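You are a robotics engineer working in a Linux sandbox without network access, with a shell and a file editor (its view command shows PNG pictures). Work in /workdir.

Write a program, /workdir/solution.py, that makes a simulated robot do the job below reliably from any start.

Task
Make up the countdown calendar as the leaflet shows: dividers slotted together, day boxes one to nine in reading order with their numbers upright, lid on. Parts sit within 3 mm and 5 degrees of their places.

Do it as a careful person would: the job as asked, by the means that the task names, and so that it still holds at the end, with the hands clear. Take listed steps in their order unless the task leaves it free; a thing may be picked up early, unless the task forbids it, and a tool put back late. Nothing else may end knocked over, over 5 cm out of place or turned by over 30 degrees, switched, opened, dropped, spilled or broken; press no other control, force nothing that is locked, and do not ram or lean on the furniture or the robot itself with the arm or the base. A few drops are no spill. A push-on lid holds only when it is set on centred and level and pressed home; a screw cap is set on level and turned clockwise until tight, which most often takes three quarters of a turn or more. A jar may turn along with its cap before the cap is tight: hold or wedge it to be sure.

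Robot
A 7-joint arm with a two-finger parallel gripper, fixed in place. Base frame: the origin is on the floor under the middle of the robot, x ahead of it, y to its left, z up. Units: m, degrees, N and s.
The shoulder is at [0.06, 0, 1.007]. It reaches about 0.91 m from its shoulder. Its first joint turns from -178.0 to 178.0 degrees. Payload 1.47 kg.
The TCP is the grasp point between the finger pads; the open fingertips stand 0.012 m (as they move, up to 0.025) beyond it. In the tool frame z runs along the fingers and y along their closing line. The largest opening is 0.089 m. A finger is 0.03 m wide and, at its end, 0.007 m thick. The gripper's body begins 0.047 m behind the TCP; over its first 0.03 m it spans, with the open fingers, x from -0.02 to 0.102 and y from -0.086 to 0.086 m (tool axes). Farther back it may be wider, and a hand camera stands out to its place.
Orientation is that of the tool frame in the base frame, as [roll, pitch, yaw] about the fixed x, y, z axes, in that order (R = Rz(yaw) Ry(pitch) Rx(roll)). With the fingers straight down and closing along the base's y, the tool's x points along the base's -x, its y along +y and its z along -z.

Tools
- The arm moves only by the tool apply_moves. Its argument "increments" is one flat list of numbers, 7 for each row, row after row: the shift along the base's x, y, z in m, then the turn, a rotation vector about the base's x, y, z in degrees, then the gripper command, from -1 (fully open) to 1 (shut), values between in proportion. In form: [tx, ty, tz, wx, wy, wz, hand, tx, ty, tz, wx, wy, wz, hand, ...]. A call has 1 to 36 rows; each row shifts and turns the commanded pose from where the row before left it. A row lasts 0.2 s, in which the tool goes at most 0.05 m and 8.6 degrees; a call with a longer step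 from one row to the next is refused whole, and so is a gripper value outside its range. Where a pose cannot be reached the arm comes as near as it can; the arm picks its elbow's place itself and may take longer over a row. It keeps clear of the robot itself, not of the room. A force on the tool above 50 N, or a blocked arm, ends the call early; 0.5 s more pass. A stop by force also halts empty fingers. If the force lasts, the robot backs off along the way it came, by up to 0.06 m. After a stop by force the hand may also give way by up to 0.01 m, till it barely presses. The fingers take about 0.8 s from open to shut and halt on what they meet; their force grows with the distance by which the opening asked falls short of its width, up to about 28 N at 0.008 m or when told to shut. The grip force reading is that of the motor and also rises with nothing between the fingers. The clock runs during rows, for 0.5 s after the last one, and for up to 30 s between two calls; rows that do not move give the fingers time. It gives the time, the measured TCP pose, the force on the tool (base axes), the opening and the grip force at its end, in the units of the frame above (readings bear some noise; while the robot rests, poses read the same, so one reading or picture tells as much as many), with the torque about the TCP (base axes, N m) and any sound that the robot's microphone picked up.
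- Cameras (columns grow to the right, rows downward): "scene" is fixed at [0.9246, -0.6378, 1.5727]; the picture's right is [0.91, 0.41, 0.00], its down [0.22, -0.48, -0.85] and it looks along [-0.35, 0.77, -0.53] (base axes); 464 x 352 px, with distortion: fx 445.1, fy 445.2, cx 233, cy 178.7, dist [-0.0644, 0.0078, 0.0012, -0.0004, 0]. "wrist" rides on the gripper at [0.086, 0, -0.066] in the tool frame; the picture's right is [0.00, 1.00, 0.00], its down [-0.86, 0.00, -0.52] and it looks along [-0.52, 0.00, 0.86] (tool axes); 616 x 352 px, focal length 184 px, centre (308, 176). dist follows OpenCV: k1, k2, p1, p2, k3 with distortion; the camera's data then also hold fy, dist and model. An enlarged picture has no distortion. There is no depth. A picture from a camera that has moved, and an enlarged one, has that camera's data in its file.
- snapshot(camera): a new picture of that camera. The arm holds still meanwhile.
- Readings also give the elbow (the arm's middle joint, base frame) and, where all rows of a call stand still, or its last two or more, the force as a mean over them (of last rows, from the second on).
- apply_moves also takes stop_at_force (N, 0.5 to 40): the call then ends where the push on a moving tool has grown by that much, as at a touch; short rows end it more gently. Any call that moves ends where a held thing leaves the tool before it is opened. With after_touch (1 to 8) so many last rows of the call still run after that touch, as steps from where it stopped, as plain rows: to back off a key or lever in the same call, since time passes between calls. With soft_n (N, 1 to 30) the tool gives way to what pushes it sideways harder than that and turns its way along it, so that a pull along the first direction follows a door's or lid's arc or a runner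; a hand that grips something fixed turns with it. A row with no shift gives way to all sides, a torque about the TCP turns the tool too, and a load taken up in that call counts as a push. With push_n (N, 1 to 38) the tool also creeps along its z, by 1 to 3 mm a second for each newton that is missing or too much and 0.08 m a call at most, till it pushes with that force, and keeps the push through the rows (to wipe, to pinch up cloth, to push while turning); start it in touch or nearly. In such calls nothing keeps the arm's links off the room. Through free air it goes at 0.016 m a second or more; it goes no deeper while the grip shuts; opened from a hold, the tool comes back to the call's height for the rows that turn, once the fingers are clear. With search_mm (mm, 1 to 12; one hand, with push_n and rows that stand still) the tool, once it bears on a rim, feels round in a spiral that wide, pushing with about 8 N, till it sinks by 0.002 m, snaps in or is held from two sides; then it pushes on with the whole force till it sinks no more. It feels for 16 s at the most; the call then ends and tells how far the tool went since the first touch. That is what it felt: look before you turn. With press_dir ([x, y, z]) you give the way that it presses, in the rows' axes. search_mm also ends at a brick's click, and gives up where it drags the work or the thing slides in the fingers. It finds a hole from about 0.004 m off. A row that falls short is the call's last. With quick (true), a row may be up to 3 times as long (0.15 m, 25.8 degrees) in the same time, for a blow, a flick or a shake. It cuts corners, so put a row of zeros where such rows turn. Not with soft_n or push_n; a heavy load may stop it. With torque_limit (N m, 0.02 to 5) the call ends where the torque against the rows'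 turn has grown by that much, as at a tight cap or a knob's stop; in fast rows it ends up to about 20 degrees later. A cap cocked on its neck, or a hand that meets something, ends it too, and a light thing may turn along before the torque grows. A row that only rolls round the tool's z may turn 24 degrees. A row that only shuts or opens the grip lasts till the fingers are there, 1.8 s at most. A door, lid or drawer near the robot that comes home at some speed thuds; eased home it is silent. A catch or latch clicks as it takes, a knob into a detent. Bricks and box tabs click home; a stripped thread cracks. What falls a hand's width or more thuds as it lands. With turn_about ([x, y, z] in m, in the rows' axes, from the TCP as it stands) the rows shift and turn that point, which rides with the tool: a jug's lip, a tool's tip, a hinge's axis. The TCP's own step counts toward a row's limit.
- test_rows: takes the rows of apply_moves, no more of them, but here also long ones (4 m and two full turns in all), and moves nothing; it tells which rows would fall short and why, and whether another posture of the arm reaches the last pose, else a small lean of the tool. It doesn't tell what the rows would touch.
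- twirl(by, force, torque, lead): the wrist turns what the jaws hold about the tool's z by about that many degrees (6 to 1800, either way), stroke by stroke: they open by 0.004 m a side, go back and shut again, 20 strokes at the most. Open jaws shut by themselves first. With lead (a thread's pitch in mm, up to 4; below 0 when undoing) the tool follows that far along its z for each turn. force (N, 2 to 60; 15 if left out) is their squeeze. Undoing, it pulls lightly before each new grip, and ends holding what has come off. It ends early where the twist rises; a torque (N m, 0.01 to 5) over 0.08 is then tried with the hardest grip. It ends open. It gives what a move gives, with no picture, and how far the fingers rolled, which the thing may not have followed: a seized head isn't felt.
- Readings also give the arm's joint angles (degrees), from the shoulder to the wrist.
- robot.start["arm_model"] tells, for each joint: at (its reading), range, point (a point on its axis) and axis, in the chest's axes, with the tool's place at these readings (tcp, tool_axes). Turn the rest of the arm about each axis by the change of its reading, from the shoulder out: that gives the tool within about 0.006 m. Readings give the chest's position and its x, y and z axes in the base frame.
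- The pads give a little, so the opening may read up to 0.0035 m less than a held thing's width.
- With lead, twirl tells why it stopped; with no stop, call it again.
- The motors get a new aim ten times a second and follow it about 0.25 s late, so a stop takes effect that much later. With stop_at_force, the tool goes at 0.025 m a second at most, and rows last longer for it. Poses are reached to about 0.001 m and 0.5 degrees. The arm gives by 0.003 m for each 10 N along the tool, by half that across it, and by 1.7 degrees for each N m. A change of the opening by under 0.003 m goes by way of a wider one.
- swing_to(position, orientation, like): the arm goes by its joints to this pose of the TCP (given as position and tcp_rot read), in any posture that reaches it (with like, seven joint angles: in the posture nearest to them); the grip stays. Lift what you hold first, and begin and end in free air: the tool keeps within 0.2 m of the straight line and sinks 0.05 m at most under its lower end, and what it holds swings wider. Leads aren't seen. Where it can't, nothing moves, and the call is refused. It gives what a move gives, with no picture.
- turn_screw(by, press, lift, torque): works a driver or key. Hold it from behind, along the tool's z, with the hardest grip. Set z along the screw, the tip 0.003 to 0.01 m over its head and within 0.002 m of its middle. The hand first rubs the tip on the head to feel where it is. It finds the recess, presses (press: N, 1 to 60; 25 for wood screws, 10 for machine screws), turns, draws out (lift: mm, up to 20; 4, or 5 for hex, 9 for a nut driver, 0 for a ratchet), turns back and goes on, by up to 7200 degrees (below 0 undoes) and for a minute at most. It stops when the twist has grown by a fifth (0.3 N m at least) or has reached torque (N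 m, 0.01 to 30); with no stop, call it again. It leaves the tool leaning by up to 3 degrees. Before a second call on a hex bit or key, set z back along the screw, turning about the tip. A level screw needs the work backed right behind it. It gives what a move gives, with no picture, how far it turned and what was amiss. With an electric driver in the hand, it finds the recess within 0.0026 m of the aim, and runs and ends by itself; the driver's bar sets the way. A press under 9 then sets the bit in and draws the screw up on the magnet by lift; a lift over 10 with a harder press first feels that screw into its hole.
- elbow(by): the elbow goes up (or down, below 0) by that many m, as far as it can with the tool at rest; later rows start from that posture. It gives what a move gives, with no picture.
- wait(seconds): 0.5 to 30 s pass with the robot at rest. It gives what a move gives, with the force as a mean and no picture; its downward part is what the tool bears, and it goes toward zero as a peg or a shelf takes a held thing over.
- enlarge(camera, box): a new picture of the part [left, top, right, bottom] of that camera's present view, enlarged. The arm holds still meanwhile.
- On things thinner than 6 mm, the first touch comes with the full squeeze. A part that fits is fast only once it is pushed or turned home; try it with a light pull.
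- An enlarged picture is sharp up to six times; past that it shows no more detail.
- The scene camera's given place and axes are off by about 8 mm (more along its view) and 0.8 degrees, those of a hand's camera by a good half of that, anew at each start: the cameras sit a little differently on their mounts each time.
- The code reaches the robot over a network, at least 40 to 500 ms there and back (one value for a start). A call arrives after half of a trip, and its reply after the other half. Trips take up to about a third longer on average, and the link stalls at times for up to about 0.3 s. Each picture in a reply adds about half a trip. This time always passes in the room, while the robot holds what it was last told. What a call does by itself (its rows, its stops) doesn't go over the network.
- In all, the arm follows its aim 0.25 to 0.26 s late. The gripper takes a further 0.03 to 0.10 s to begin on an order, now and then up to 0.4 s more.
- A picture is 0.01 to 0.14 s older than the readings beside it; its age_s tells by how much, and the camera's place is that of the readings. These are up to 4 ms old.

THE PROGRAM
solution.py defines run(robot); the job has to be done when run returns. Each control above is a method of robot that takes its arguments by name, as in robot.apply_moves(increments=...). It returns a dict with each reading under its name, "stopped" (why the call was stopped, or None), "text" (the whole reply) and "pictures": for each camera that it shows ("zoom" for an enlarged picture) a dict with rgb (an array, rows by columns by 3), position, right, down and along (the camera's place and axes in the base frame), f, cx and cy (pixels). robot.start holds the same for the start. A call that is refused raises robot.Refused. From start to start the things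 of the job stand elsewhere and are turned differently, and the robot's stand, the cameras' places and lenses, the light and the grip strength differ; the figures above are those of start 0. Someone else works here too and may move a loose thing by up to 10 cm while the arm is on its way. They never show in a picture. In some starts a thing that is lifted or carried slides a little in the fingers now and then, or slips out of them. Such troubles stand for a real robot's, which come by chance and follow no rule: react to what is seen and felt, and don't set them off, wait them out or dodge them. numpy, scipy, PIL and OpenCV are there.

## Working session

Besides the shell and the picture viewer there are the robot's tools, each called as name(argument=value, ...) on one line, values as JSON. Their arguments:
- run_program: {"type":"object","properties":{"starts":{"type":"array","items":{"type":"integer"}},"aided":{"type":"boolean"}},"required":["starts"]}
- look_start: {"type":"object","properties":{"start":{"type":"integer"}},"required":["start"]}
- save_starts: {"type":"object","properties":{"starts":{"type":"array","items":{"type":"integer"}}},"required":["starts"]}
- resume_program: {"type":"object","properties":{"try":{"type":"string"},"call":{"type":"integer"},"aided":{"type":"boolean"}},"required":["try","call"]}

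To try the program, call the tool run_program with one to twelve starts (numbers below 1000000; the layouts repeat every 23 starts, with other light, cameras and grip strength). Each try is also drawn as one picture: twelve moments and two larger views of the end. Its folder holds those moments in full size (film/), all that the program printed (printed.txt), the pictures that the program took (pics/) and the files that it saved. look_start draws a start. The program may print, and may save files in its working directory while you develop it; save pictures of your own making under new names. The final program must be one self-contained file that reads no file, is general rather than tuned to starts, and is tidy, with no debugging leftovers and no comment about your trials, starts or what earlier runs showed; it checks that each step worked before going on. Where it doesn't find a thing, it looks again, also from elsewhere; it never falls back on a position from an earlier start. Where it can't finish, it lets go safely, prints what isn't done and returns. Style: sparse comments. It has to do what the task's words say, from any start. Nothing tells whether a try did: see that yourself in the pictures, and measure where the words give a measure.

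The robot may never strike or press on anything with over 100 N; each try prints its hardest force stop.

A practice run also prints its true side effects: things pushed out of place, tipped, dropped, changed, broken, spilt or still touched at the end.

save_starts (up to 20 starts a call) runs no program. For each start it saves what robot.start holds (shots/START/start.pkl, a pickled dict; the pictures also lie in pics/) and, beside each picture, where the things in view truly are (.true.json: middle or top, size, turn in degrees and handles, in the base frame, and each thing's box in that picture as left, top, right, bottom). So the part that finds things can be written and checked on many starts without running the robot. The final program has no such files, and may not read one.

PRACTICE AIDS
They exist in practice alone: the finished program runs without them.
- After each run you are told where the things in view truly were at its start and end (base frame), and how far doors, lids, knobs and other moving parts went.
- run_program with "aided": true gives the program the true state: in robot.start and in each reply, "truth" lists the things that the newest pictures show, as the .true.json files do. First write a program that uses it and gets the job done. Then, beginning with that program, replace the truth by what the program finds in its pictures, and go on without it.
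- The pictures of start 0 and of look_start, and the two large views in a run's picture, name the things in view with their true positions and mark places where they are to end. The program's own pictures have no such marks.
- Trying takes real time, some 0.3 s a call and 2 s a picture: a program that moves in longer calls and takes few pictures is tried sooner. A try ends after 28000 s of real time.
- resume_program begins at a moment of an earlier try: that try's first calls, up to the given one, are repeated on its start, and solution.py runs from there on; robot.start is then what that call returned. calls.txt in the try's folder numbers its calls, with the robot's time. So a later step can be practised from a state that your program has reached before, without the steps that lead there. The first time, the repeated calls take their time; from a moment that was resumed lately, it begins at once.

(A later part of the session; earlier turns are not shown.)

```bash
cd /workdir && cat src/55_lid.py src/20_edges.py; cat dev/harness.py; cat dev/x_base.py dev/x_flat.py; cat dev/ed.py; cat dev/lg.sh
```

```text
# The lid's frame lies in the middle of the plate's top.
LID_HALF, LID_THICK, LID_KNOB_RADIUS, LID_KNOB_HEIGHT = 0.077, 0.003, 0.0114, 0.022


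def richness(rgb, white):
    """How far a colour is from grey; the clear lid lessens that."""
    return np.log(np.linalg.norm(tint(rgb) - white, axis=-1) + 0.08)


def spot_lid(view, near, half_x, half_y, white, avoid=None):
    """Looks for a dulled square with a bright knob in its middle. Returns a score and a pose."""
    step = 0.002
    plan = Plan(near, half_x + 0.115, half_y + 0.115, step)
    image, valid = plan.of(view)
    rich = cv2.medianBlur(richness(image, white).astype(np.float32), 3)
    top, top_valid = Plan(near.raised(LID_KNOB_HEIGHT), half_x + 0.115, half_y + 0.115, step).of(view)
    light = np.log(top[..., 0] + 10) * Paint(white + (0.13, -0.33), 0.3)(top) ** 0.1
    knob = cv2.filter2D(light, -1, ring(step, 0, 0.009)) - cv2.filter2D(light, -1, ring(step, 0.013, 0.018))
    knob = cv2.dilate(np.clip(knob, -0.2, 0.3) * top_valid, np.ones((3, 3), np.uint8))
    if avoid is not None:
        knob[np.abs(avoid.inv()(plan.points)[..., :2]).max(-1) < RIM_OUT + 0.04] = -1
    layers = np.dstack([rich, valid, knob]).astype(np.float32)
    side, length = LID_HALF / step, int(0.144 / step) | 1
    best = (-1.0, near)
    for angle in range(0, 90, 3):
        turned, point = plan.turned(layers, angle)
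        rich, ok = turned[..., 0], cv2.erode(turned[..., 1], np.ones((5, 5), np.uint8)) > 0.99
        sides = []
        for dx, dy in ((1, 0), (0, 1)):
            change = shifted(rich, 2 * dx, 2 * dy) - shifted(rich, -2 * dx, -2 * dy)
            for s in (1, -1):
                edge = np.where(ok, np.clip(s * change, -0.15, 0.25), 0.02).astype(np.float32)
                sides.append(shifted(cv2.blur(edge, (1, length) if dx else (length, 1)), s * side * dx, s * side * dy))
        sides = np.sort(sides, 0)
        value, where = best_pixel((sides[0] + 2 * sides[1] + sides[2] + sides[3]) / 5 + 0.5 * turned[..., 2])
        if value > best[0]:
            best = (value, Pose(point(*where), near.R @ rz(angle)))
    return best


def lid_marks(view, lid, reach, white):
    model = square(LID_HALF, 0, 0.002, 0.004)
    edges = placed(lid, model)
    uv, normal = across(view, edges)
    ok = view.inside(uv, 4) & ~hidden_by_hand(view, edges[:, :3])
    model, uv, normal = model[ok], uv[ok], normal[ok]
    if not ok.any():
        return Marks(view, model[:, :3], uv, normal, np.zeros(0))
    if not hasattr(view, "plain"):
        view.plain = cv2.medianBlur(view.rgb, 5)
    pixels = max(reach / view.pixel_size(lid.p), 1.5)
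    steps, profile = profiles(view, uv, normal, pixels + 5, view.plain, spread=3)
    rich = richness(profile, white)
    wide = np.pad(rich, ((0, 0), (7, 7)), mode="edge")
    lasting = np.clip((wide[:, :-14] - wide[:, 14:]) / 0.12, 0, 1)
    contrast = np.linalg.norm(slope(profile), axis=-1) / np.sqrt(profile.mean(-1) + 20)
    offset, height = peaks(steps, contrast, pixels, lasting)
    return Marks(view, model[:, :3], uv + offset[:, None] * normal, normal, np.clip(height / 0.15, 0, 1))


def spot_knob(view, lid):
    """The lid shifted so that its knob lies on the nearest bright disc."""
    plan = Plan(lid.raised(LID_KNOB_HEIGHT), 0.03, 0.03, 0.0005)
    light = np.log(plan.of(view)[0][..., 0] + 10)
    inner, outer = (cv2.filter2D(light, -1, ring(plan.step, *radii)) for radii in ((0.008, 0.011), (0.0124, 0.0145)))
    _, (column, row) = best_pixel((inner - outer)[30:-30, 30:-30])
    return Pose(plan.point(column + 30, row + 30) - LID_KNOB_HEIGHT * UP, lid.R)


def knob_marks(view, lid, reach):
    out = np.array([rz(angle)[:, 0] for angle in range(0, 360, 8)])
    model = np.hstack([LID_KNOB_RADIUS * out + LID_KNOB_HEIGHT * UP, np.cross(UP, out)])
    edges = placed(lid, model)
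    uv, normal = across(view, edges)
    pixels = max(reach / view.pixel_size(lid.p), 1.2)
    steps, profile = profiles(view, uv, normal, pixels + 2, spread=0.7)
    offset, height = peaks(steps, slope(profile[..., 0]), pixels)
    weight = np.clip(height / 6, 0, 1) * ~hidden_by_hand(view, edges[:, :3])
    return Marks(view, model[:, :3], uv + offset[:, None] * normal, normal, weight)


def fit_lid(views, lid, white):
    """The place comes from the knob and the turn from the plate's faint edges. Returns the support of each."""
    level = 0.001, 0.001, 0.001
    if len(views) > 1:
        knobs = [spot_knob(view, lid).raised(LID_KNOB_HEIGHT).p for view in views]
        rays = np.column_stack([unit(knobs[0] - views[0].cam.p), unit(views[1].cam.p - knobs[1])])
        along = np.linalg.solve(rays.T @ rays + 0.002 * np.eye(2), rays.T @ (knobs[1] - knobs[0]))[0]
        lid = lid.raised(np.clip(along, -0.008, 0.008) * rays[2, 0])
    lid, knob_support = fit_pose(lambda pose, reach: [knob_marks(view, pose, reach) for view in views],
                                 spot_knob(views[0], lid), (0.002, 0.0015, 0.0015), (2, 2, 0.1 * len(views) ** 2, *level))
    plate, edge_support = fit_pose(lambda pose, reach: [lid_marks(view, pose, reach, white) for view in views], lid,
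                                   (0.005, 0.003, 0.002, 0.0012, 0.001), (0.3, 0.3, 0.3, 0.1, 0.1, 2))
    return Pose(lid.p, rz(plate.yaw)), knob_support, edge_support


def line(a, b, step):
    """Points along a segment, each with its direction."""
    a, b = np.array(a, float), np.array(b, float)
    n = max(int(np.linalg.norm(b - a) / step), 1)
    return np.hstack([a + (np.arange(n)[:, None] + 0.5) / n * (b - a), np.tile(unit(b - a), (n, 1))])


def square(half, z, step, gap=0.0):
    """Edge points of a square, anticlockwise from above."""
    side = line([-half + gap, -half, z], [half - gap, -half, z], step)
    return np.vstack([np.hstack([side[:, :3] @ rz(a).T, side[:, 3:] @ rz(a).T]) for a in (0, 90, 180, 270)])


def placed(pose, edges):
    return np.hstack([pose(edges[:, :3]), edges[:, 3:] @ pose.R.T])


def across(view, edges):
    """Pixels of edge points, and unit normals that point to the left of each edge as the camera sees it."""
    uv = view.project(edges[:, :3])
    along = unit(view.project(edges[:, :3] + 1e-4 * edges[:, 3:]) - uv)
    return uv, np.stack([along[:, 1], -along[:, 0]], -1)


def profiles(view, uv, normal, reach, image=None, spread=1.5):
    """The picture along each normal in half-pixel steps, averaged a little along the edge."""
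    steps = np.arange(-np.ceil(reach * 2), np.ceil(reach * 2) + 1) / 2
    along = np.stack([-normal[:, 1], normal[:, 0]], -1)
    grid = uv[:, None] + steps[None, :, None] * normal[:, None]
    return steps, sum(view.sample(grid + s * spread * along[:, None], image) for s in (-1, -0.5, 0, 0.5, 1)) / 5


def slope(profile):
    """Change per pixel along the profiles, smoothed."""
    kernel = np.array([-1, -3, -4, 0, 4, 3, 1], np.float32) / 13
    padded = np.concatenate([profile[:, :1]] * 3 + [profile] + [profile[:, -1:]] * 3, 1)
    return sum(k * padded[:, i:i + profile.shape[1]] for i, k in enumerate(kernel) if k)


def peaks(steps, strength, reach, fits=1.0):
    """Offset and worth of the best local maximum in each row; nearer ones and those that fit are preferred."""
    middle = strength[:, 1:-1]
    worth = (strength * fits)[:, 1:-1]
    top = (middle >= strength[:, :-2]) & (middle >= strength[:, 2:]) & (np.abs(steps[1:-1]) <= reach)
    i = np.argmax(np.where(top, worth * np.exp(-0.7 * (steps[1:-1] / reach) ** 2), -1e9), 1)
    rows = np.arange(len(strength))
    a, b, c = (strength[rows, i + k] for k in (0, 1, 2))
    offset = steps[i + 1] + np.clip(0.25 * (a - c) / np.minimum(a - 2 * b + c, -1e-6), -0.5, 0.5)
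    return offset, np.where(top.any(1), worth[rows, i], 0)


def solve(residuals, n, scale, prior=None, rounds=6):
    """Robust Gauss-Newton from zero. residuals(x) gives errors and weights; prior gives each unknown's spread."""
    x = np.zeros(n)
    stiffness = np.zeros(n) + 1e-9 if prior is None else 1 / np.asarray(prior, float) ** 2
    r0, weight = residuals(x)
    J = np.column_stack([(residuals(x + 0.01 * e)[0] - r0) / 0.01 for e in np.eye(n)])
    for k in range(rounds):
        r = r0 + J @ x
        w = weight / (1 + (r / (scale * max(3 - k, 1))) ** 2) ** 2
        x = -np.linalg.solve((J.T * w) @ J + np.diag(stiffness), (J.T * w) @ r0)
    return x, r0 + J @ x


class Plan:
    """A grid on a level plane, for looking at pictures from straight above."""

    def __init__(self, frame, half_x, half_y, step):
        self.frame, self.step = frame, step
        self.middle = np.array([round(half_x / step), round(half_y / step)])
        x, y = np.meshgrid(*(np.arange(-m, m + 1) * step for m in self.middle))
        self.points = frame(np.stack([x, y, 0 * x], -1))

    def of(self, view):
        """The picture laid on the grid, and where it is valid."""
        uv = view.project(self.points)
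        blur = 0.45 * self.step / max(view.pixel_size(self.frame.p), 1e-5)
        image = cv2.GaussianBlur(view.rgb, (0, 0), min(blur, 6)) if blur > 0.6 else view.rgb
        valid = view.inside(uv, 1)
        if view.tool is not None:
            coarse = self.points[::3, ::3]
            hidden = hidden_by_hand(view, coarse.reshape(-1, 3)).reshape(coarse.shape[:2])
            hidden = cv2.dilate(hidden.astype(np.uint8), np.ones((3, 3), np.uint8))
            valid &= hidden.repeat(3, 0).repeat(3, 1)[:valid.shape[0], :valid.shape[1]] == 0
        return view.sample(uv, image), valid

    def point(self, column, row):
        return self.frame([*((np.array([column, row]) - self.middle) * self.step), 0])

    def turned(self, image, angle):
        """The image on this grid turned about its middle, and a function from its pixels to points."""
        R = rz(angle)[:2, :2]
        M = np.column_stack([R, self.middle - R @ self.middle])
        out = cv2.warpAffine(image, M, image.shape[1::-1], flags=cv2.INTER_LINEAR | cv2.WARP_INVERSE_MAP)
        return out, lambda column, row: self.point(*(M @ [column, row, 1]))


def shifted(image, dx, dy):
    return cv2.warpAffine(image, np.array([[1, 0, -dx], [0, 1, -dy]], float), image.shape[1::-1])


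def best_pixel(score):
    _, value, _, where = cv2.minMaxLoc(score.astype(np.float32))
    return value, where


def tint(rgb):
    """Colour without brightness: red against green, and blue against both."""
    log = np.log(np.asarray(rgb, np.float32) + 8)
    return np.stack([log[..., 0] - log[..., 1], log[..., 2] - (log[..., 0] + log[..., 1]) / 2], -1)


class Paint:
    """Tells how much a colour is like that of one part."""

    def __init__(self, tint, tolerance):
        self.tint, self.tolerance = np.asarray(tint), tolerance

    def __call__(self, rgb):
        rgb = np.asarray(rgb, np.float32)
        level = rgb.max(-1, keepdims=True)
        shade = np.exp([self.tint[0] / 2, -self.tint[0] / 2, self.tint[1]])
        shade = shade / shade.max()
        # Very bright light clips the strongest channel, and dim light dulls the colour.
        glare = np.clip(rgb[..., np.argsort(shade)[1], None] / np.sort(shade)[1], 255, 400)
        expected = np.where(level > 248, np.minimum(shade * glare, 255), shade * (level + 8) - 8)
        expected = np.maximum(expected, 8 * shade)
        distance = np.linalg.norm(tint(rgb) - tint(expected), axis=-1)
        return (1 / (1 + (distance / self.tolerance) ** 4) * np.clip(level[..., 0] / 12 - 0.7, 0, 1)).astype(np.float32)


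def ring(step, inner, outer):
    n = int(outer / step) + 1
    radius = np.hypot(*np.mgrid[-n:n + 1, -n:n + 1]) * step
    kernel = ((radius >= inner) & (radius <= outer)).astype(np.float32)
    return kernel / kernel.sum()


def corners(half_x, half_y, low, high):
    return np.array([[x, y, z] for x in (-half_x, half_x) for y in (-half_y, half_y) for z in (low, high)])


class Marks:
    """Edge points of a model, matched with where a picture shows them."""

    def __init__(self, view, points, uv, normal, weight):
        self.view, self.points, self.uv, self.normal, self.weight = view, points, uv, normal, weight

    def errors(self, pose):
        """In millimetres."""
        pixels = ((self.view.project(pose(self.points)) - self.uv) * self.normal).sum(1)
        return pixels * self.view.pixel_size(pose.p) * 1000


def fit_pose(match, pose, reaches, prior, axes=np.eye(3)):
    """Refines a pose on edges. match(pose, reach) gives Marks; prior is in mm and degrees about the axes."""
    for reach in reaches:
        marks = match(pose, reach)
        weight = np.concatenate([m.weight for m in marks])
        if len(weight) < 8:
            return pose, 0.0

        def changed(x):
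            return pose.moved(axes @ x[:3] / 1000, axes @ x[3:])

        def residuals(x):
            trial = changed(x)
            return np.concatenate([m.errors(trial) for m in marks]), weight

        x, errors = solve(residuals, 6, 400 * reach, prior)
        pose = changed(x)
    return pose, float(np.mean(np.minimum(weight, 1) / (1 + (errors / (500 * reaches[-1])) ** 2)))


import pickle,time,traceback
_DATA=[];_OUT=None;_CTX=['start'];_JOB=[None];_TRUTH=[None]
def _f(x):
    if isinstance(x,Pose): return 'P(%.1f %.1f %.1f y%.1f t%.1f)'%(*x.p*1e3,x.yaw if x.R[2,2]>0 else hand_angles(x)[0],min(x.tilt,180-x.tilt))
    if isinstance(x,np.ndarray): return '['+' '.join('%.1f'%v for v in x.ravel()[:8]*1e3)+']'
    if isinstance(x,(float,np.floating)): return '%.3g'%x
    if isinstance(x,(tuple,list)): return '('+' '.join(_f(v) for v in x)+')'
    if isinstance(x,View): return 'V%d'%getattr(x,'n',-1)
    if isinstance(x,Part): return x.name
    return str(x)
def _log(*a): print(*[_f(x) for x in a],file=_OUT,flush=True)
def _near(p,name):
    T=[t for t in (_TRUTH[0] or []) if t['name'].split()[-1]==name]
    if not T: return None
    return min(T,key=lambda t:np.linalg.norm(np.array(t['centre'])-p))
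def _vs(part,pose):
    if pose is None or not _TRUTH[0]: return ''
    name,dz,per={'Divider':('divider',-.017,180),'DayBox':('box',-.0098,360),'Lid':('lid',.0095,90)}[type(part).__name__]
    c=pose([0,0,dz]); t=_near(c,name)
    return 'no truth' if t is None else 'ERR %s yaw %.1f tilt %.1f/%s'%(_f(c-np.array(t['centre'])),wrap(pose.yaw-t['yaw'],per),pose.tilt,t['tilt'])
def _wrap(cls,name,show=None):
    f=getattr(cls,name)
    def g(self,*a,**k):
        _CTX.append(name); t0=time.process_time()
        try: r=f(self,*a,**k)
        except Exception as e:
            if not getattr(e,'seen',0): _log(' '*len(_CTX)+name,'RAISED',repr(e)[:200]); e.seen=1
            raise
        finally: _CTX.pop()
        if show:
            s=show(self,r,*a)
            if s is not None: _log(' '*len(_CTX)+name,*s,*(['cpu%.0f'%(time.process_time()-t0)] if time.process_time()-t0>8 else []))
        return r
    setattr(cls,name,g)
class _Spy:
    def __init__(s,r): s._r=r; s.start=r.start; s.n=0; s.Refused=r.Refused
    def __getattr__(s,n):
        f=getattr(s._r,n)
        def g(**k):
            r=f(**k); s.n+=1
            if r.get('truth') is not None and n in('snapshot','enlarge'): _TRUTH[0]=r['truth']
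            st=r.get('stopped')
            if st and 'changed by as much' not in st: _log('   !!',s.n,st[:200],'open',r.get('opening'))
            for line in r['text'].split('\n'):
                if any(w in line for w in('sound','heard','click','thud','crack')): _log('   ~~',s.n,line[:150])
            return r
        return g
_look=Arm.look
def _look2(self,*a,**k):
    v=_look(self,*a,**k); v.n=len(_DATA); j=_JOB[0]
    ok,buf=cv2.imencode('.png',v.rgb.astype(np.uint8))
    _DATA.append(dict(tag='/'.join(_CTX[1:]),png=buf,f=v.f[0],cx=v.centre[0]+.5,cy=v.centre[1]+.5,position=v.told.p,right=v.told.R[:,0],down=v.told.R[:,1],along=v.told.R[:,2],cam=(v.cam.p,v.cam.R),truth=_TRUTH[0],tool=(v.tool.p,v.tool.R),opening=v.opening,
        info=dict(call=self.robot.n,part=_PART[0],white=j.white,case=j.case and (j.case.p,j.case.R),board=j.board and (j.board.p,j.board.R),held=j.held and (j.held.p,j.held.R))))
    return v
Arm.look=_look2
_PART=[None];_GO_ON=True
_inst=Job.install
def _inst2(self,part,*a):
    _PART[0]=part.name; _log('==',part.name,'call',self.robot.n,'view',len(_DATA),'t',self.arm.reading['clock'])
    r=_inst(self,part,*a)
    if not r: _log('XX FAILED',part.name)
    return r
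Job.install=_inst2
_SUP=[]
_fp=fit_pose
def fit_pose(*a,**k):
    r=_fp(*a,**k); _SUP.append(r[1]); return r
def _sup(n): return 'sup '+' '.join('%.2f'%s for s in _SUP[-n:])+' V%d'%(len(_DATA)-1)
_ls=label_share
def label_share(*a):
    r=_ls(*a); _log('  label',r); return r
_wrap(Job,'calibrate',lambda s,r:(s.case,'mount',s.arm.mount.p,'white',s.white,'board',s.board))
_wrap(Job,'find_label',lambda s,r:(s.case,))
_wrap(Job,'find_case',lambda s,r:(s.case,))
_wrap(Job,'look_over',lambda s,r:('V%d'%(len(_DATA)-1),))
_wrap(Job,'find_rack',lambda s,r,e:(r,''.join((k or '-')[0] for k in s.racked)))
_wrap(Divider,'measure',lambda s,r,g:(_vs(s,r),'moved',r and (r@CARD_MIDDLE).p-(g@CARD_MIDDLE).p,_sup(1)))
_wrap(Divider,'search',lambda s,r,*g:None if r else ('nothing','V%d'%(len(_DATA)-1)))
_wrap(Job,'choose_grasp',lambda s,r,part,pose:('none',) if r is None else (r.cost,r.tool,r.width*1e3,*(['tumbled slant %.0f roll %.0f'%(slant(-(pose@r.tool).R[:,2]),s.arm.roll(pose@r.tool))] if part.tumbled else [])))
_wrap(Job,'pick',lambda s,r,part:(s.held.inv(),'open',s.arm.opening*1e3))
_wrap(Job,'sight')
_wrap(Job,'nudge',lambda s,r,b:(s.case.inv()(b.mean(0)),s.case.inv()@s.arm.pose))
_wrap(Job,'put_aside',lambda s,r:('done',s.case.inv()@s.part.parked,'slant %.0f'%slant(-s.arm.aim.R[:,2]),'j7',s.arm.reading['joint angles'][6],'model',s.arm.roll(s.arm.aim)))
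_wrap(Part,'caught_side',lambda s,r,*a:(r/1e3,))
_wrap(Job,'lower',lambda s,r,goal,*a:None if r is None or s.held is None else ('bears: part',s.case.inv()@s.arm.pose@s.held,'F',r/1e3))
_wrap(Job,'lies_flush',lambda s,r,top,*a:(r,'%.1f'%((s.arm.aim.p[2]-0.02-fingertip(0)-top.p[2])*1e3)))
_wrap(Job,'unwind',lambda s,r,*a:('UNWOUND',s.arm.reading['joint angles']))
_wrap(Part,'thread',lambda s,r,seat:('in' if r is None else 'CAUGHT','off seat',(s.job.case@seat).inv()@s.arm.pose@s.job.held))
_wrap(Lid,'insert',lambda s,r,seat:('in' if r else 'CAUGHT','off seat',(s.job.case@seat).inv()@s.arm.pose@s.job.held))
_wrap(DayBox,'in_hand',lambda s,r,held,*a:(None,_sup(1)) if r is None else ('change',r.p-held.p,rotvec(r.R@held.R.T)/1e3,_vs(s,s.arm.pose@r),_sup(2)))
_mv=Arm.move
def _mv2(self,*a,**k):
    r=_mv(self,*a,**k)
    if self.stopped==self.FELL_SHORT: _log('   !! short',self.robot.n,'/'.join(_CTX[1:]),self.pose,a[0] if a else None,self.reading['joint angles'])
    return r
Arm.move=_mv2
for _c in (Divider,DayBox,Lid):
    _wrap(_c,'locate',lambda s,r:(r,_vs(s,r),_sup(1)))
    _wrap(_c,'confirm',lambda s,r,p:(r,_vs(s,r),_sup(2)))
    _wrap(_c,'seated',lambda s,r,seat:(r,_vs(s,seat),_sup(1)))
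_init=Job.__init__
def _init2(self,robot): _JOB[0]=self; _init(self,robot)
Job.__init__=_init2
_run=run
def run(robot):
    global _OUT
    _OUT=open('log.txt','w'); t0=time.time()
    try: _run(_Spy(robot))
    except Exception: _log(traceback.format_exc()); raise
    finally:
        _log('END calls',_JOB[0].robot.n,'views',len(_DATA),'cpu',time.process_time())
        pickle.dump(_DATA,open('views.pkl','wb'))


_DROPS=(0,2)
def _drop(job,part,frac):
    arm=job.arm
    job.pick(part)
    seat=job.seat_for(part,job.held)
    hover=(job.case@seat@job.held.inv()).raised(part.hover-seat.p[2]-part.shape[:,2].min())
    h=max(hover.p[2],job.clear_height([arm.aim,hover]))
    job.go(arm.aim.raised(h-arm.aim.p[2]),speed=0.02)
    path=arm.path_to(hover.raised(h-hover.p[2]),0.03,6.0)
    k=int(round(frac*(len(path)-1))) if frac>0 else max(int(np.argmin([abs(np.linalg.norm(flat(p.p-job.case.p))+frac) for p in path]))-2,0)
    _log('drop at row',k,'of',len(path)); path=path[:k+4]+[path[:k+4][-1]]*3
    rows=[[*step(a,b),1.0 if i<k else grip_for(part.width+0.006)] for i,(a,b) in enumerate(pairs(path))]
    arm.take(job.robot.apply_moves(increments=np.ravel(rows[-36:]).tolist())); arm.aim=arm.pose; arm.grip=grip_for(part.width+0.006)
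    arm.opening=0
    try: job.check_hold()
    except Setback: pass
_pk=Job.pick
def _pk2(self,part):
    _pk(self,part)
    if part.tumbled:
        self.go(None,rest=2); self.arm.look(); _log('  in hand',_vs(part,self.arm.pose@self.held),'V%d'%(len(_DATA)-1))
Job.pick=_pk2
def _lay(job,part,where):
    arm=job.arm; job.pick(part)
    if where is None:
        spot=next(job.free_spots(0.07)); opts=[Pose(spot+0.014*UP,rz(a))@Pose(R=turn([r,0,0]))@Pose(CARD_HEIGHT*UP) for a in range(0,360,20) for r in (22,-22)]
    else: opts=[job.case@Pose(R=rz(q))@Pose([0,where*np.sign(r),0.003],turn([r,0,0]))@Pose(CARD_HEIGHT*UP)@Pose(R=rz(a)) for a in (0,180) for q in (0,90) for r in (28,-28)]
    tool=job.parking_tool(opts,job.held,0.016)
    if tool is None: raise Setback("no lay")
    job.travel(tool.raised(0.03)); job.lower(tool,0.003,3); part.near=(arm.pose@job.held).p; job.held=None
    arm.move(grip=grip_for(0.016),rest=2); arm.move(arm.aim@Pose([0,0,-0.04]),speed=0.005); job.peak=job.board.p[2]+0.07
def run(robot):
    global _OUT
    _OUT=open('log.txt','w'); robot=_Spy(robot)
    try:
        job=Job(robot); job.prepare(); arm=job.arm
        rng=np.random.default_rng(int(abs(robot.start['position'][0])*1e4)+1)
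        for side,where in ((1,None),(-1,-0.035)):
            part=Divider(job,'brown',side); _PART[0]=part.name
            try: _lay(job,part,where); _log('== laid')
            except Setback as e: _log('setback',e)
            ok=job.install(part); print(part.name,ok)
        job.withdraw()
        part=Lid(job); _PART[0]='lid'
        for _ in range(2):
            try: _drop(job,part,-rng.uniform(0.10,0.14)); break
            except Setback as e: _log('setback',e)
        job.peak=job.board.p[2]+0.13
        vs=job.look_round(flat(part.near)+(job.board.p[2]+0.05)*UP+corners(0.13,0.13,0,0),0.24,arm.outward(part.near),120)
        t=_near(part.near,'lid'); _log('== lid',part.near,'V%d'%(len(_DATA)-len(vs)),len(vs),t)
        c=np.array(t['centre'])
        vs=job.look_round(c+corners(0.035,0.035,0,0.02),0.18,arm.outward(c),120,(18,30)); _log('V%d'%(len(_DATA)-len(vs)),len(vs))
        job.withdraw()
    except Exception: _log(traceback.format_exc()); raise
    finally: pickle.dump(_DATA,open('views.pkl','wb'))
def sub(f,a,b):
    s=open(f).read()
    if s.count(a)!=1: print('!!! MISS',f,s.count(a),a[:70]); return
    open(f,'w').write(s.replace(a,b))
def cut(f,a,b,new):
    s=open(f).read()
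    if a not in s or b not in s[s.index(a):]: print('!!! MISS',f,a[:50],b[:50]); return
    i=s.index(a); j=s.index(b,i); open(f,'w').write(s[:i]+new+s[j:])
A,E,K,B,C,L,D,P,J=['/workdir/src/%s.py'%n for n in '10_arm 20_edges 30_case 40_box 50_card 52_loose 55_lid 60_parts 70_job'.split()]
CORE='/workdir/src/00_core.py'
# lg.sh run part-regex : log sections, without repeats
awk -v pat="$2" '/^==/{on=($0~pat)} on' runs/$1/log.txt | grep -v -e 'RAISED Setback(.no ' -e 'look_over' | awk '!(/find_rack/ && seen[$NF $(NF-1) $(NF-2) $(NF-3)]++)' | sed 's/P(/(/; s/^ *//' | cut -c1-${3:-130}
```

```bash
cd /workdir && ls runs | tail -12; sh dev/lg.sh 030_3 'divider|laid' 170 | tail -60; echo ------; sh dev/lg.sh 030_14 'divider|laid' 170 | tail -50
```

```text
029_start14
029_start16
029_start20
029_start22
029_start3
029_start9
030_start14
030_start16
030_start20
030_start22
030_start3
030_start9
------awk: fatal: cannot open file `runs/030_3/log.txt' for reading: No such file or directory
awk: fatal: cannot open file `runs/030_14/log.txt' for reading: No such file or directory
```

```bash
cd /workdir && sh dev/lg.sh 030_start3 'divider|laid' 170 | tail -50; echo ------; sh dev/lg.sh 030_start14 'divider|laid' 170 | tail -40
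```

```text
confirm (208.7 682.4 787.8 y-44.9 t0.0) ERR [-0.3 0.4 -0.2] yaw 0.1 tilt 0.0/0 sup 0.95 0.96 V61
pick (-0.3 0.0 5.2 y-0.0 t0.2) open 1.9
== laid
== brown divider call 381 view 62 t 686
measure ERR [-0.3 -0.6 0.4] yaw 2.1 tilt 90.0/90 moved [0.2 -0.6 -0.2] sup 0.81 V68
locate (340.9 403.6 808.4 y43.5 t90.0) ERR [-0.3 -0.6 0.4] yaw 2.1 tilt 90.0/90 sup 0.81 V68 cpu10
choose_grasp 27.5 (-19.1 -25.5 -17.0 y-10.0 t90.0) 34 tumbled slant 8 roll 9
confirm (340.9 403.6 808.4 y43.5 t90.0) ERR [-0.3 -0.6 0.4] yaw 2.1 tilt 90.0/90 sup 0.40 0.81 V68
pick RAISED Setback('the grasp of the brown divider failed')
measure ERR [0.3 -0.6 0.4] yaw -0.1 tilt 90.0/90 moved [0.1 -0.4 0.4] sup 0.71 V75
locate (340.5 402.5 805.4 y-134.4 t90.0) ERR [0.3 -0.6 0.4] yaw -0.1 tilt 90.0/90 sup 0.71 V75 cpu10
choose_grasp 9 (11.9 12.7 -17.0 y150.0 t90.0) 34 tumbled slant 30 roll 7
confirm (340.5 402.5 805.4 y-134.4 t90.0) ERR [0.3 -0.6 0.4] yaw -0.1 tilt 90.0/90 sup 0.53 0.71 V75
pick RAISED Setback('the grasp of the brown divider failed')
measure ERR [0.5 0.4 2.2] yaw 0.9 tilt 85.4/90 moved [0.8 0.1 -0.4] sup 0.72 V82
locate (339.6 404.5 808.5 y-134.1 t85.4) ERR [0.5 0.4 2.2] yaw 0.9 tilt 85.4/90 sup 0.72 V82
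choose_grasp 13.5 (-26.9 -12.7 -17.0 y-30.0 t90.0) 34 tumbled slant 30 roll 12
confirm (339.6 404.5 808.5 y-134.1 t85.4) ERR [0.5 0.4 2.2] yaw 0.9 tilt 85.4/90 sup 0.42 0.72 V82
pick RAISED Setback('the grasp of the brown divider failed')
measure ERR [0.8 0.6 2.0] yaw 0.8 tilt 84.5/90 moved [0.6 -0.0 -0.5] sup 0.74 V89
locate (338.9 404.8 808.6 y-134.2 t84.5) ERR [0.8 0.6 2.0] yaw 0.8 tilt 84.5/90 sup 0.74 V89 cpu9
choose_grasp 3 (4.1 -15.5 -17.0 y-170.0 t90.0) 34 tumbled slant 12 roll -153
confirm (338.9 404.8 808.6 y-134.2 t84.5) ERR [0.8 0.6 2.0] yaw 0.8 tilt 84.5/90 sup 0.42 0.74 V89
pick RAISED Setback('the grasp of the brown divider failed')
measure ERR [0.3 0.2 3.0] yaw 1.9 tilt 90.0/90 moved [-0.0 -0.2 0.4] sup 0.78 V96
locate (338.5 405.4 808.0 y-133.1 t90.0) ERR [0.3 0.2 3.0] yaw 1.9 tilt 90.0/90 sup 0.78 V96
choose_grasp 18 (-41.9 -12.7 -17.0 y-30.0 t90.0) 34 tumbled slant 29 roll 8
confirm (338.5 405.4 808.0 y-133.1 t90.0) ERR [0.3 0.2 3.0] yaw 1.9 tilt 90.0/90 sup 0.48 0.78 V96
pick RAISED Setback('the grasp of the brown divider failed')
measure ERR [0.1 0.3 2.0] yaw 0.4 tilt 84.9/90 moved [0.2 -0.6 -0.4] sup 0.75 V103
locate (336.2 406.5 808.5 y-133.6 t84.9) ERR [0.1 0.3 2.0] yaw 0.4 tilt 84.9/90 sup 0.75 V103 cpu9
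choose_grasp 7.5 (19.1 -15.5 -17.0 y-170.0 t90.0) 34 tumbled slant 12 roll -152
confirm (336.2 406.5 808.5 y-133.6 t84.9) ERR [0.1 0.3 2.0] yaw 0.4 tilt 84.9/90 sup 0.41 0.75 V103
pick RAISED Setback('the grasp of the brown divider failed')
measure ERR [0.2 0.1 2.3] yaw 0.1 tilt 84.1/90 moved [0.3 -0.2 -0.5] sup 0.77 V110
locate (336.3 407.3 809.1 y46.1 t84.1) ERR [0.2 0.1 2.3] yaw 0.1 tilt 84.1/90 sup 0.77 V110 cpu9
choose_grasp 19.5 (53.2 14.4 -17.0 y160.0 t90.0) 34 tumbled slant 20 roll 13
confirm (336.3 407.3 809.1 y46.1 t84.1) ERR [0.2 0.1 2.3] yaw 0.1 tilt 84.1/90 sup 0.44 0.77 V110
pick RAISED Setback('the grasp of the brown divider failed')
measure ERR [0.5 0.5 2.0] yaw 0.5 tilt 85.1/90 moved [0.4 -0.2 -0.3] sup 0.77 V117
locate (336.7 407.8 808.4 y-133.5 t85.1) ERR [0.5 0.5 2.0] yaw 0.5 tilt 85.1/90 sup 0.77 V117 cpu11
choose_grasp 16.5 (49.1 -15.5 -17.0 y10.0 t90.0) 34 tumbled slant 12 roll 29
confirm (336.7 407.8 808.4 y-133.5 t85.1) ERR [0.5 0.5 2.0] yaw 0.5 tilt 85.1/90 sup 0.52 0.77 V117
pick RAISED Setback('the grasp of the brown divider failed')
XX FAILED brown divider
locate (506.6 115.8 750.8 y5.7 t0.0) ERR [0.6 -0.2 0.3] yaw -0.3 tilt 0.0/4 sup 0.59 V121
choose_grasp 0 (0.0 0.0 30.8 y-135.0 t0.0) 22.8
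confirm (506.4 115.8 750.6 y5.6 t0.0) ERR [0.4 -0.2 0.1] yaw -0.4 tilt 0.0/4 sup 0.84 0.58 V122
pick (-0.0 -0.0 30.5 y-134.8 t0.1) open 23
drop at row 8 of 15
------
locate (423.3 318.8 806.2 y-135.7 t90.0) ERR [-0.6 -0.2 1.2] yaw -0.7 tilt 90.0/90 sup 0.75 V55 cpu11
choose_grasp none
nudge [-46.6 1.0 -3.6] (-39.9 0.9 39.3 y-0.0 t0.3)
pick RAISED Setback('the fingers could not get round the brown divider')
measure ERR [0.4 -0.2 0.2] yaw -0.0 tilt 90.0/90 moved [0.0 0.1 -0.4] sup 0.80 V62
locate (425.2 316.6 805.2 y-134.0 t90.0) ERR [0.4 -0.2 0.2] yaw -0.0 tilt 90.0/90 sup 0.80 V62 cpu12
choose_grasp 27.5 (-19.1 25.5 -17.0 y10.0 t90.0) 34 tumbled slant 10 roll -6
confirm (425.2 316.6 805.2 y-134.0 t90.0) ERR [0.4 -0.2 0.2] yaw -0.0 tilt 90.0/90 sup 0.47 0.80 V62
pick RAISED Setback('the fingers met something on their way to the brown divider')
measure ERR [-0.1 -0.6 0.3] yaw -0.4 tilt 90.0/90 moved [-0.5 -0.3 -0.1] sup 0.77 V69
locate (424.6 316.2 805.3 y46.6 t90.0) ERR [-0.1 -0.6 0.3] yaw -0.4 tilt 90.0/90 sup 0.77 V69 cpu11
choose_grasp 36.5 (49.1 25.5 -17.0 y-10.0 t90.0) 34 tumbled slant 10 roll -12
confirm (424.6 316.2 805.3 y46.6 t90.0) ERR [-0.1 -0.6 0.3] yaw -0.4 tilt 90.0/90 sup 0.32 0.77 V69
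pick RAISED Setback('the fingers met something on their way to the brown divider')
measure ERR [-0.4 -0.4 0.2] yaw -0.4 tilt 90.0/90 moved [-0.8 -0.0 -0.5] sup 0.72 V76
locate (424.4 316.4 805.2 y46.6 t90.0) ERR [-0.4 -0.4 0.2] yaw -0.4 tilt 90.0/90 sup 0.72 V76 cpu12
choose_grasp 36.5 (49.1 25.5 -17.0 y-10.0 t90.0) 34 tumbled slant 11 roll -12
confirm (424.4 316.4 805.2 y46.6 t90.0) ERR [-0.4 -0.4 0.2] yaw -0.4 tilt 90.0/90 sup 0.42 0.72 V76
pick RAISED Setback('the fingers met something on their way to the brown divider')
measure ERR [0.3 -0.2 0.0] yaw -0.0 tilt 90.0/90 moved [-0.2 -0.4 -1.3] sup 0.87 V83
locate (425.1 316.6 805.0 y-134.0 t90.0) ERR [0.3 -0.2 0.0] yaw -0.0 tilt 90.0/90 sup 0.87 V83 cpu12
choose_grasp 36.5 (49.1 25.5 -17.0 y-10.0 t90.0) 34 tumbled slant 10 roll -11
confirm (425.1 316.6 805.0 y-134.0 t90.0) ERR [0.3 -0.2 0.0] yaw -0.0 tilt 90.0/90 sup 0.38 0.87 V83
pick RAISED Setback('the fingers met something on their way to the brown divider')
measure ERR [0.4 0.1 0.1] yaw 0.0 tilt 90.0/90 moved [0.3 0.5 -0.5] sup 0.82 V90
locate (425.2 317.0 805.1 y-134.0 t90.0) ERR [0.4 0.1 0.1] yaw 0.0 tilt 90.0/90 sup 0.82 V90 cpu10
choose_grasp 36.5 (49.1 25.5 -17.0 y-10.0 t90.0) 34 tumbled slant 10 roll -11
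confirm (425.2 317.0 805.1 y-134.0 t90.0) ERR [0.4 0.1 0.1] yaw 0.0 tilt 90.0/90 sup 0.34 0.82 V90
pick RAISED Setback('the fingers met something on their way to the brown divider')
measure ERR [0.4 -0.0 -0.1] yaw -0.0 tilt 90.0/90 moved [-0.0 0.4 -0.4] sup 0.81 V97
locate (425.2 316.8 804.9 y-134.0 t90.0) ERR [0.4 -0.0 -0.1] yaw -0.0 tilt 90.0/90 sup 0.81 V97 cpu9
choose_grasp 36.5 (49.1 25.5 -17.0 y-10.0 t90.0) 34 tumbled slant 10 roll -11
confirm (425.2 316.8 804.9 y-134.0 t90.0) ERR [0.4 -0.0 -0.1] yaw -0.0 tilt 90.0/90 sup 0.42 0.81 V97
pick RAISED Setback('the fingers met something on their way to the brown divider')
XX FAILED brown divider
locate (733.6 40.2 750.6 y0.3 t0.0) ERR [-0.4 -0.8 0.1] yaw 0.3 tilt 0.0/0 sup 0.87 V101
choose_grasp 0 (0.0 0.0 30.8 y-135.0 t0.0) 22.8
confirm (733.2 40.3 749.8 y0.3 t0.0) ERR [-0.8 -0.7 -0.7] yaw 0.3 tilt 0.0/0 sup 0.93 0.67 V102
pick (0.2 0.2 30.8 y-135.0 t0.1) open 22.5
drop at row 6 of 13
```

```bash
cd /workdir && python dev/v.py 0.75 030_3:66,68,87,89 030_14:60,62 && head -5 dev/v.py
```

```text
import sys; sys.path.insert(0,'/workdir/dev')
from lib import *
ims=[];lab=[]
for a in sys.argv[2:]:
    r,ks=a.split(':'); V=views('/workdir/runs/'+r.replace('_','_start'))
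```

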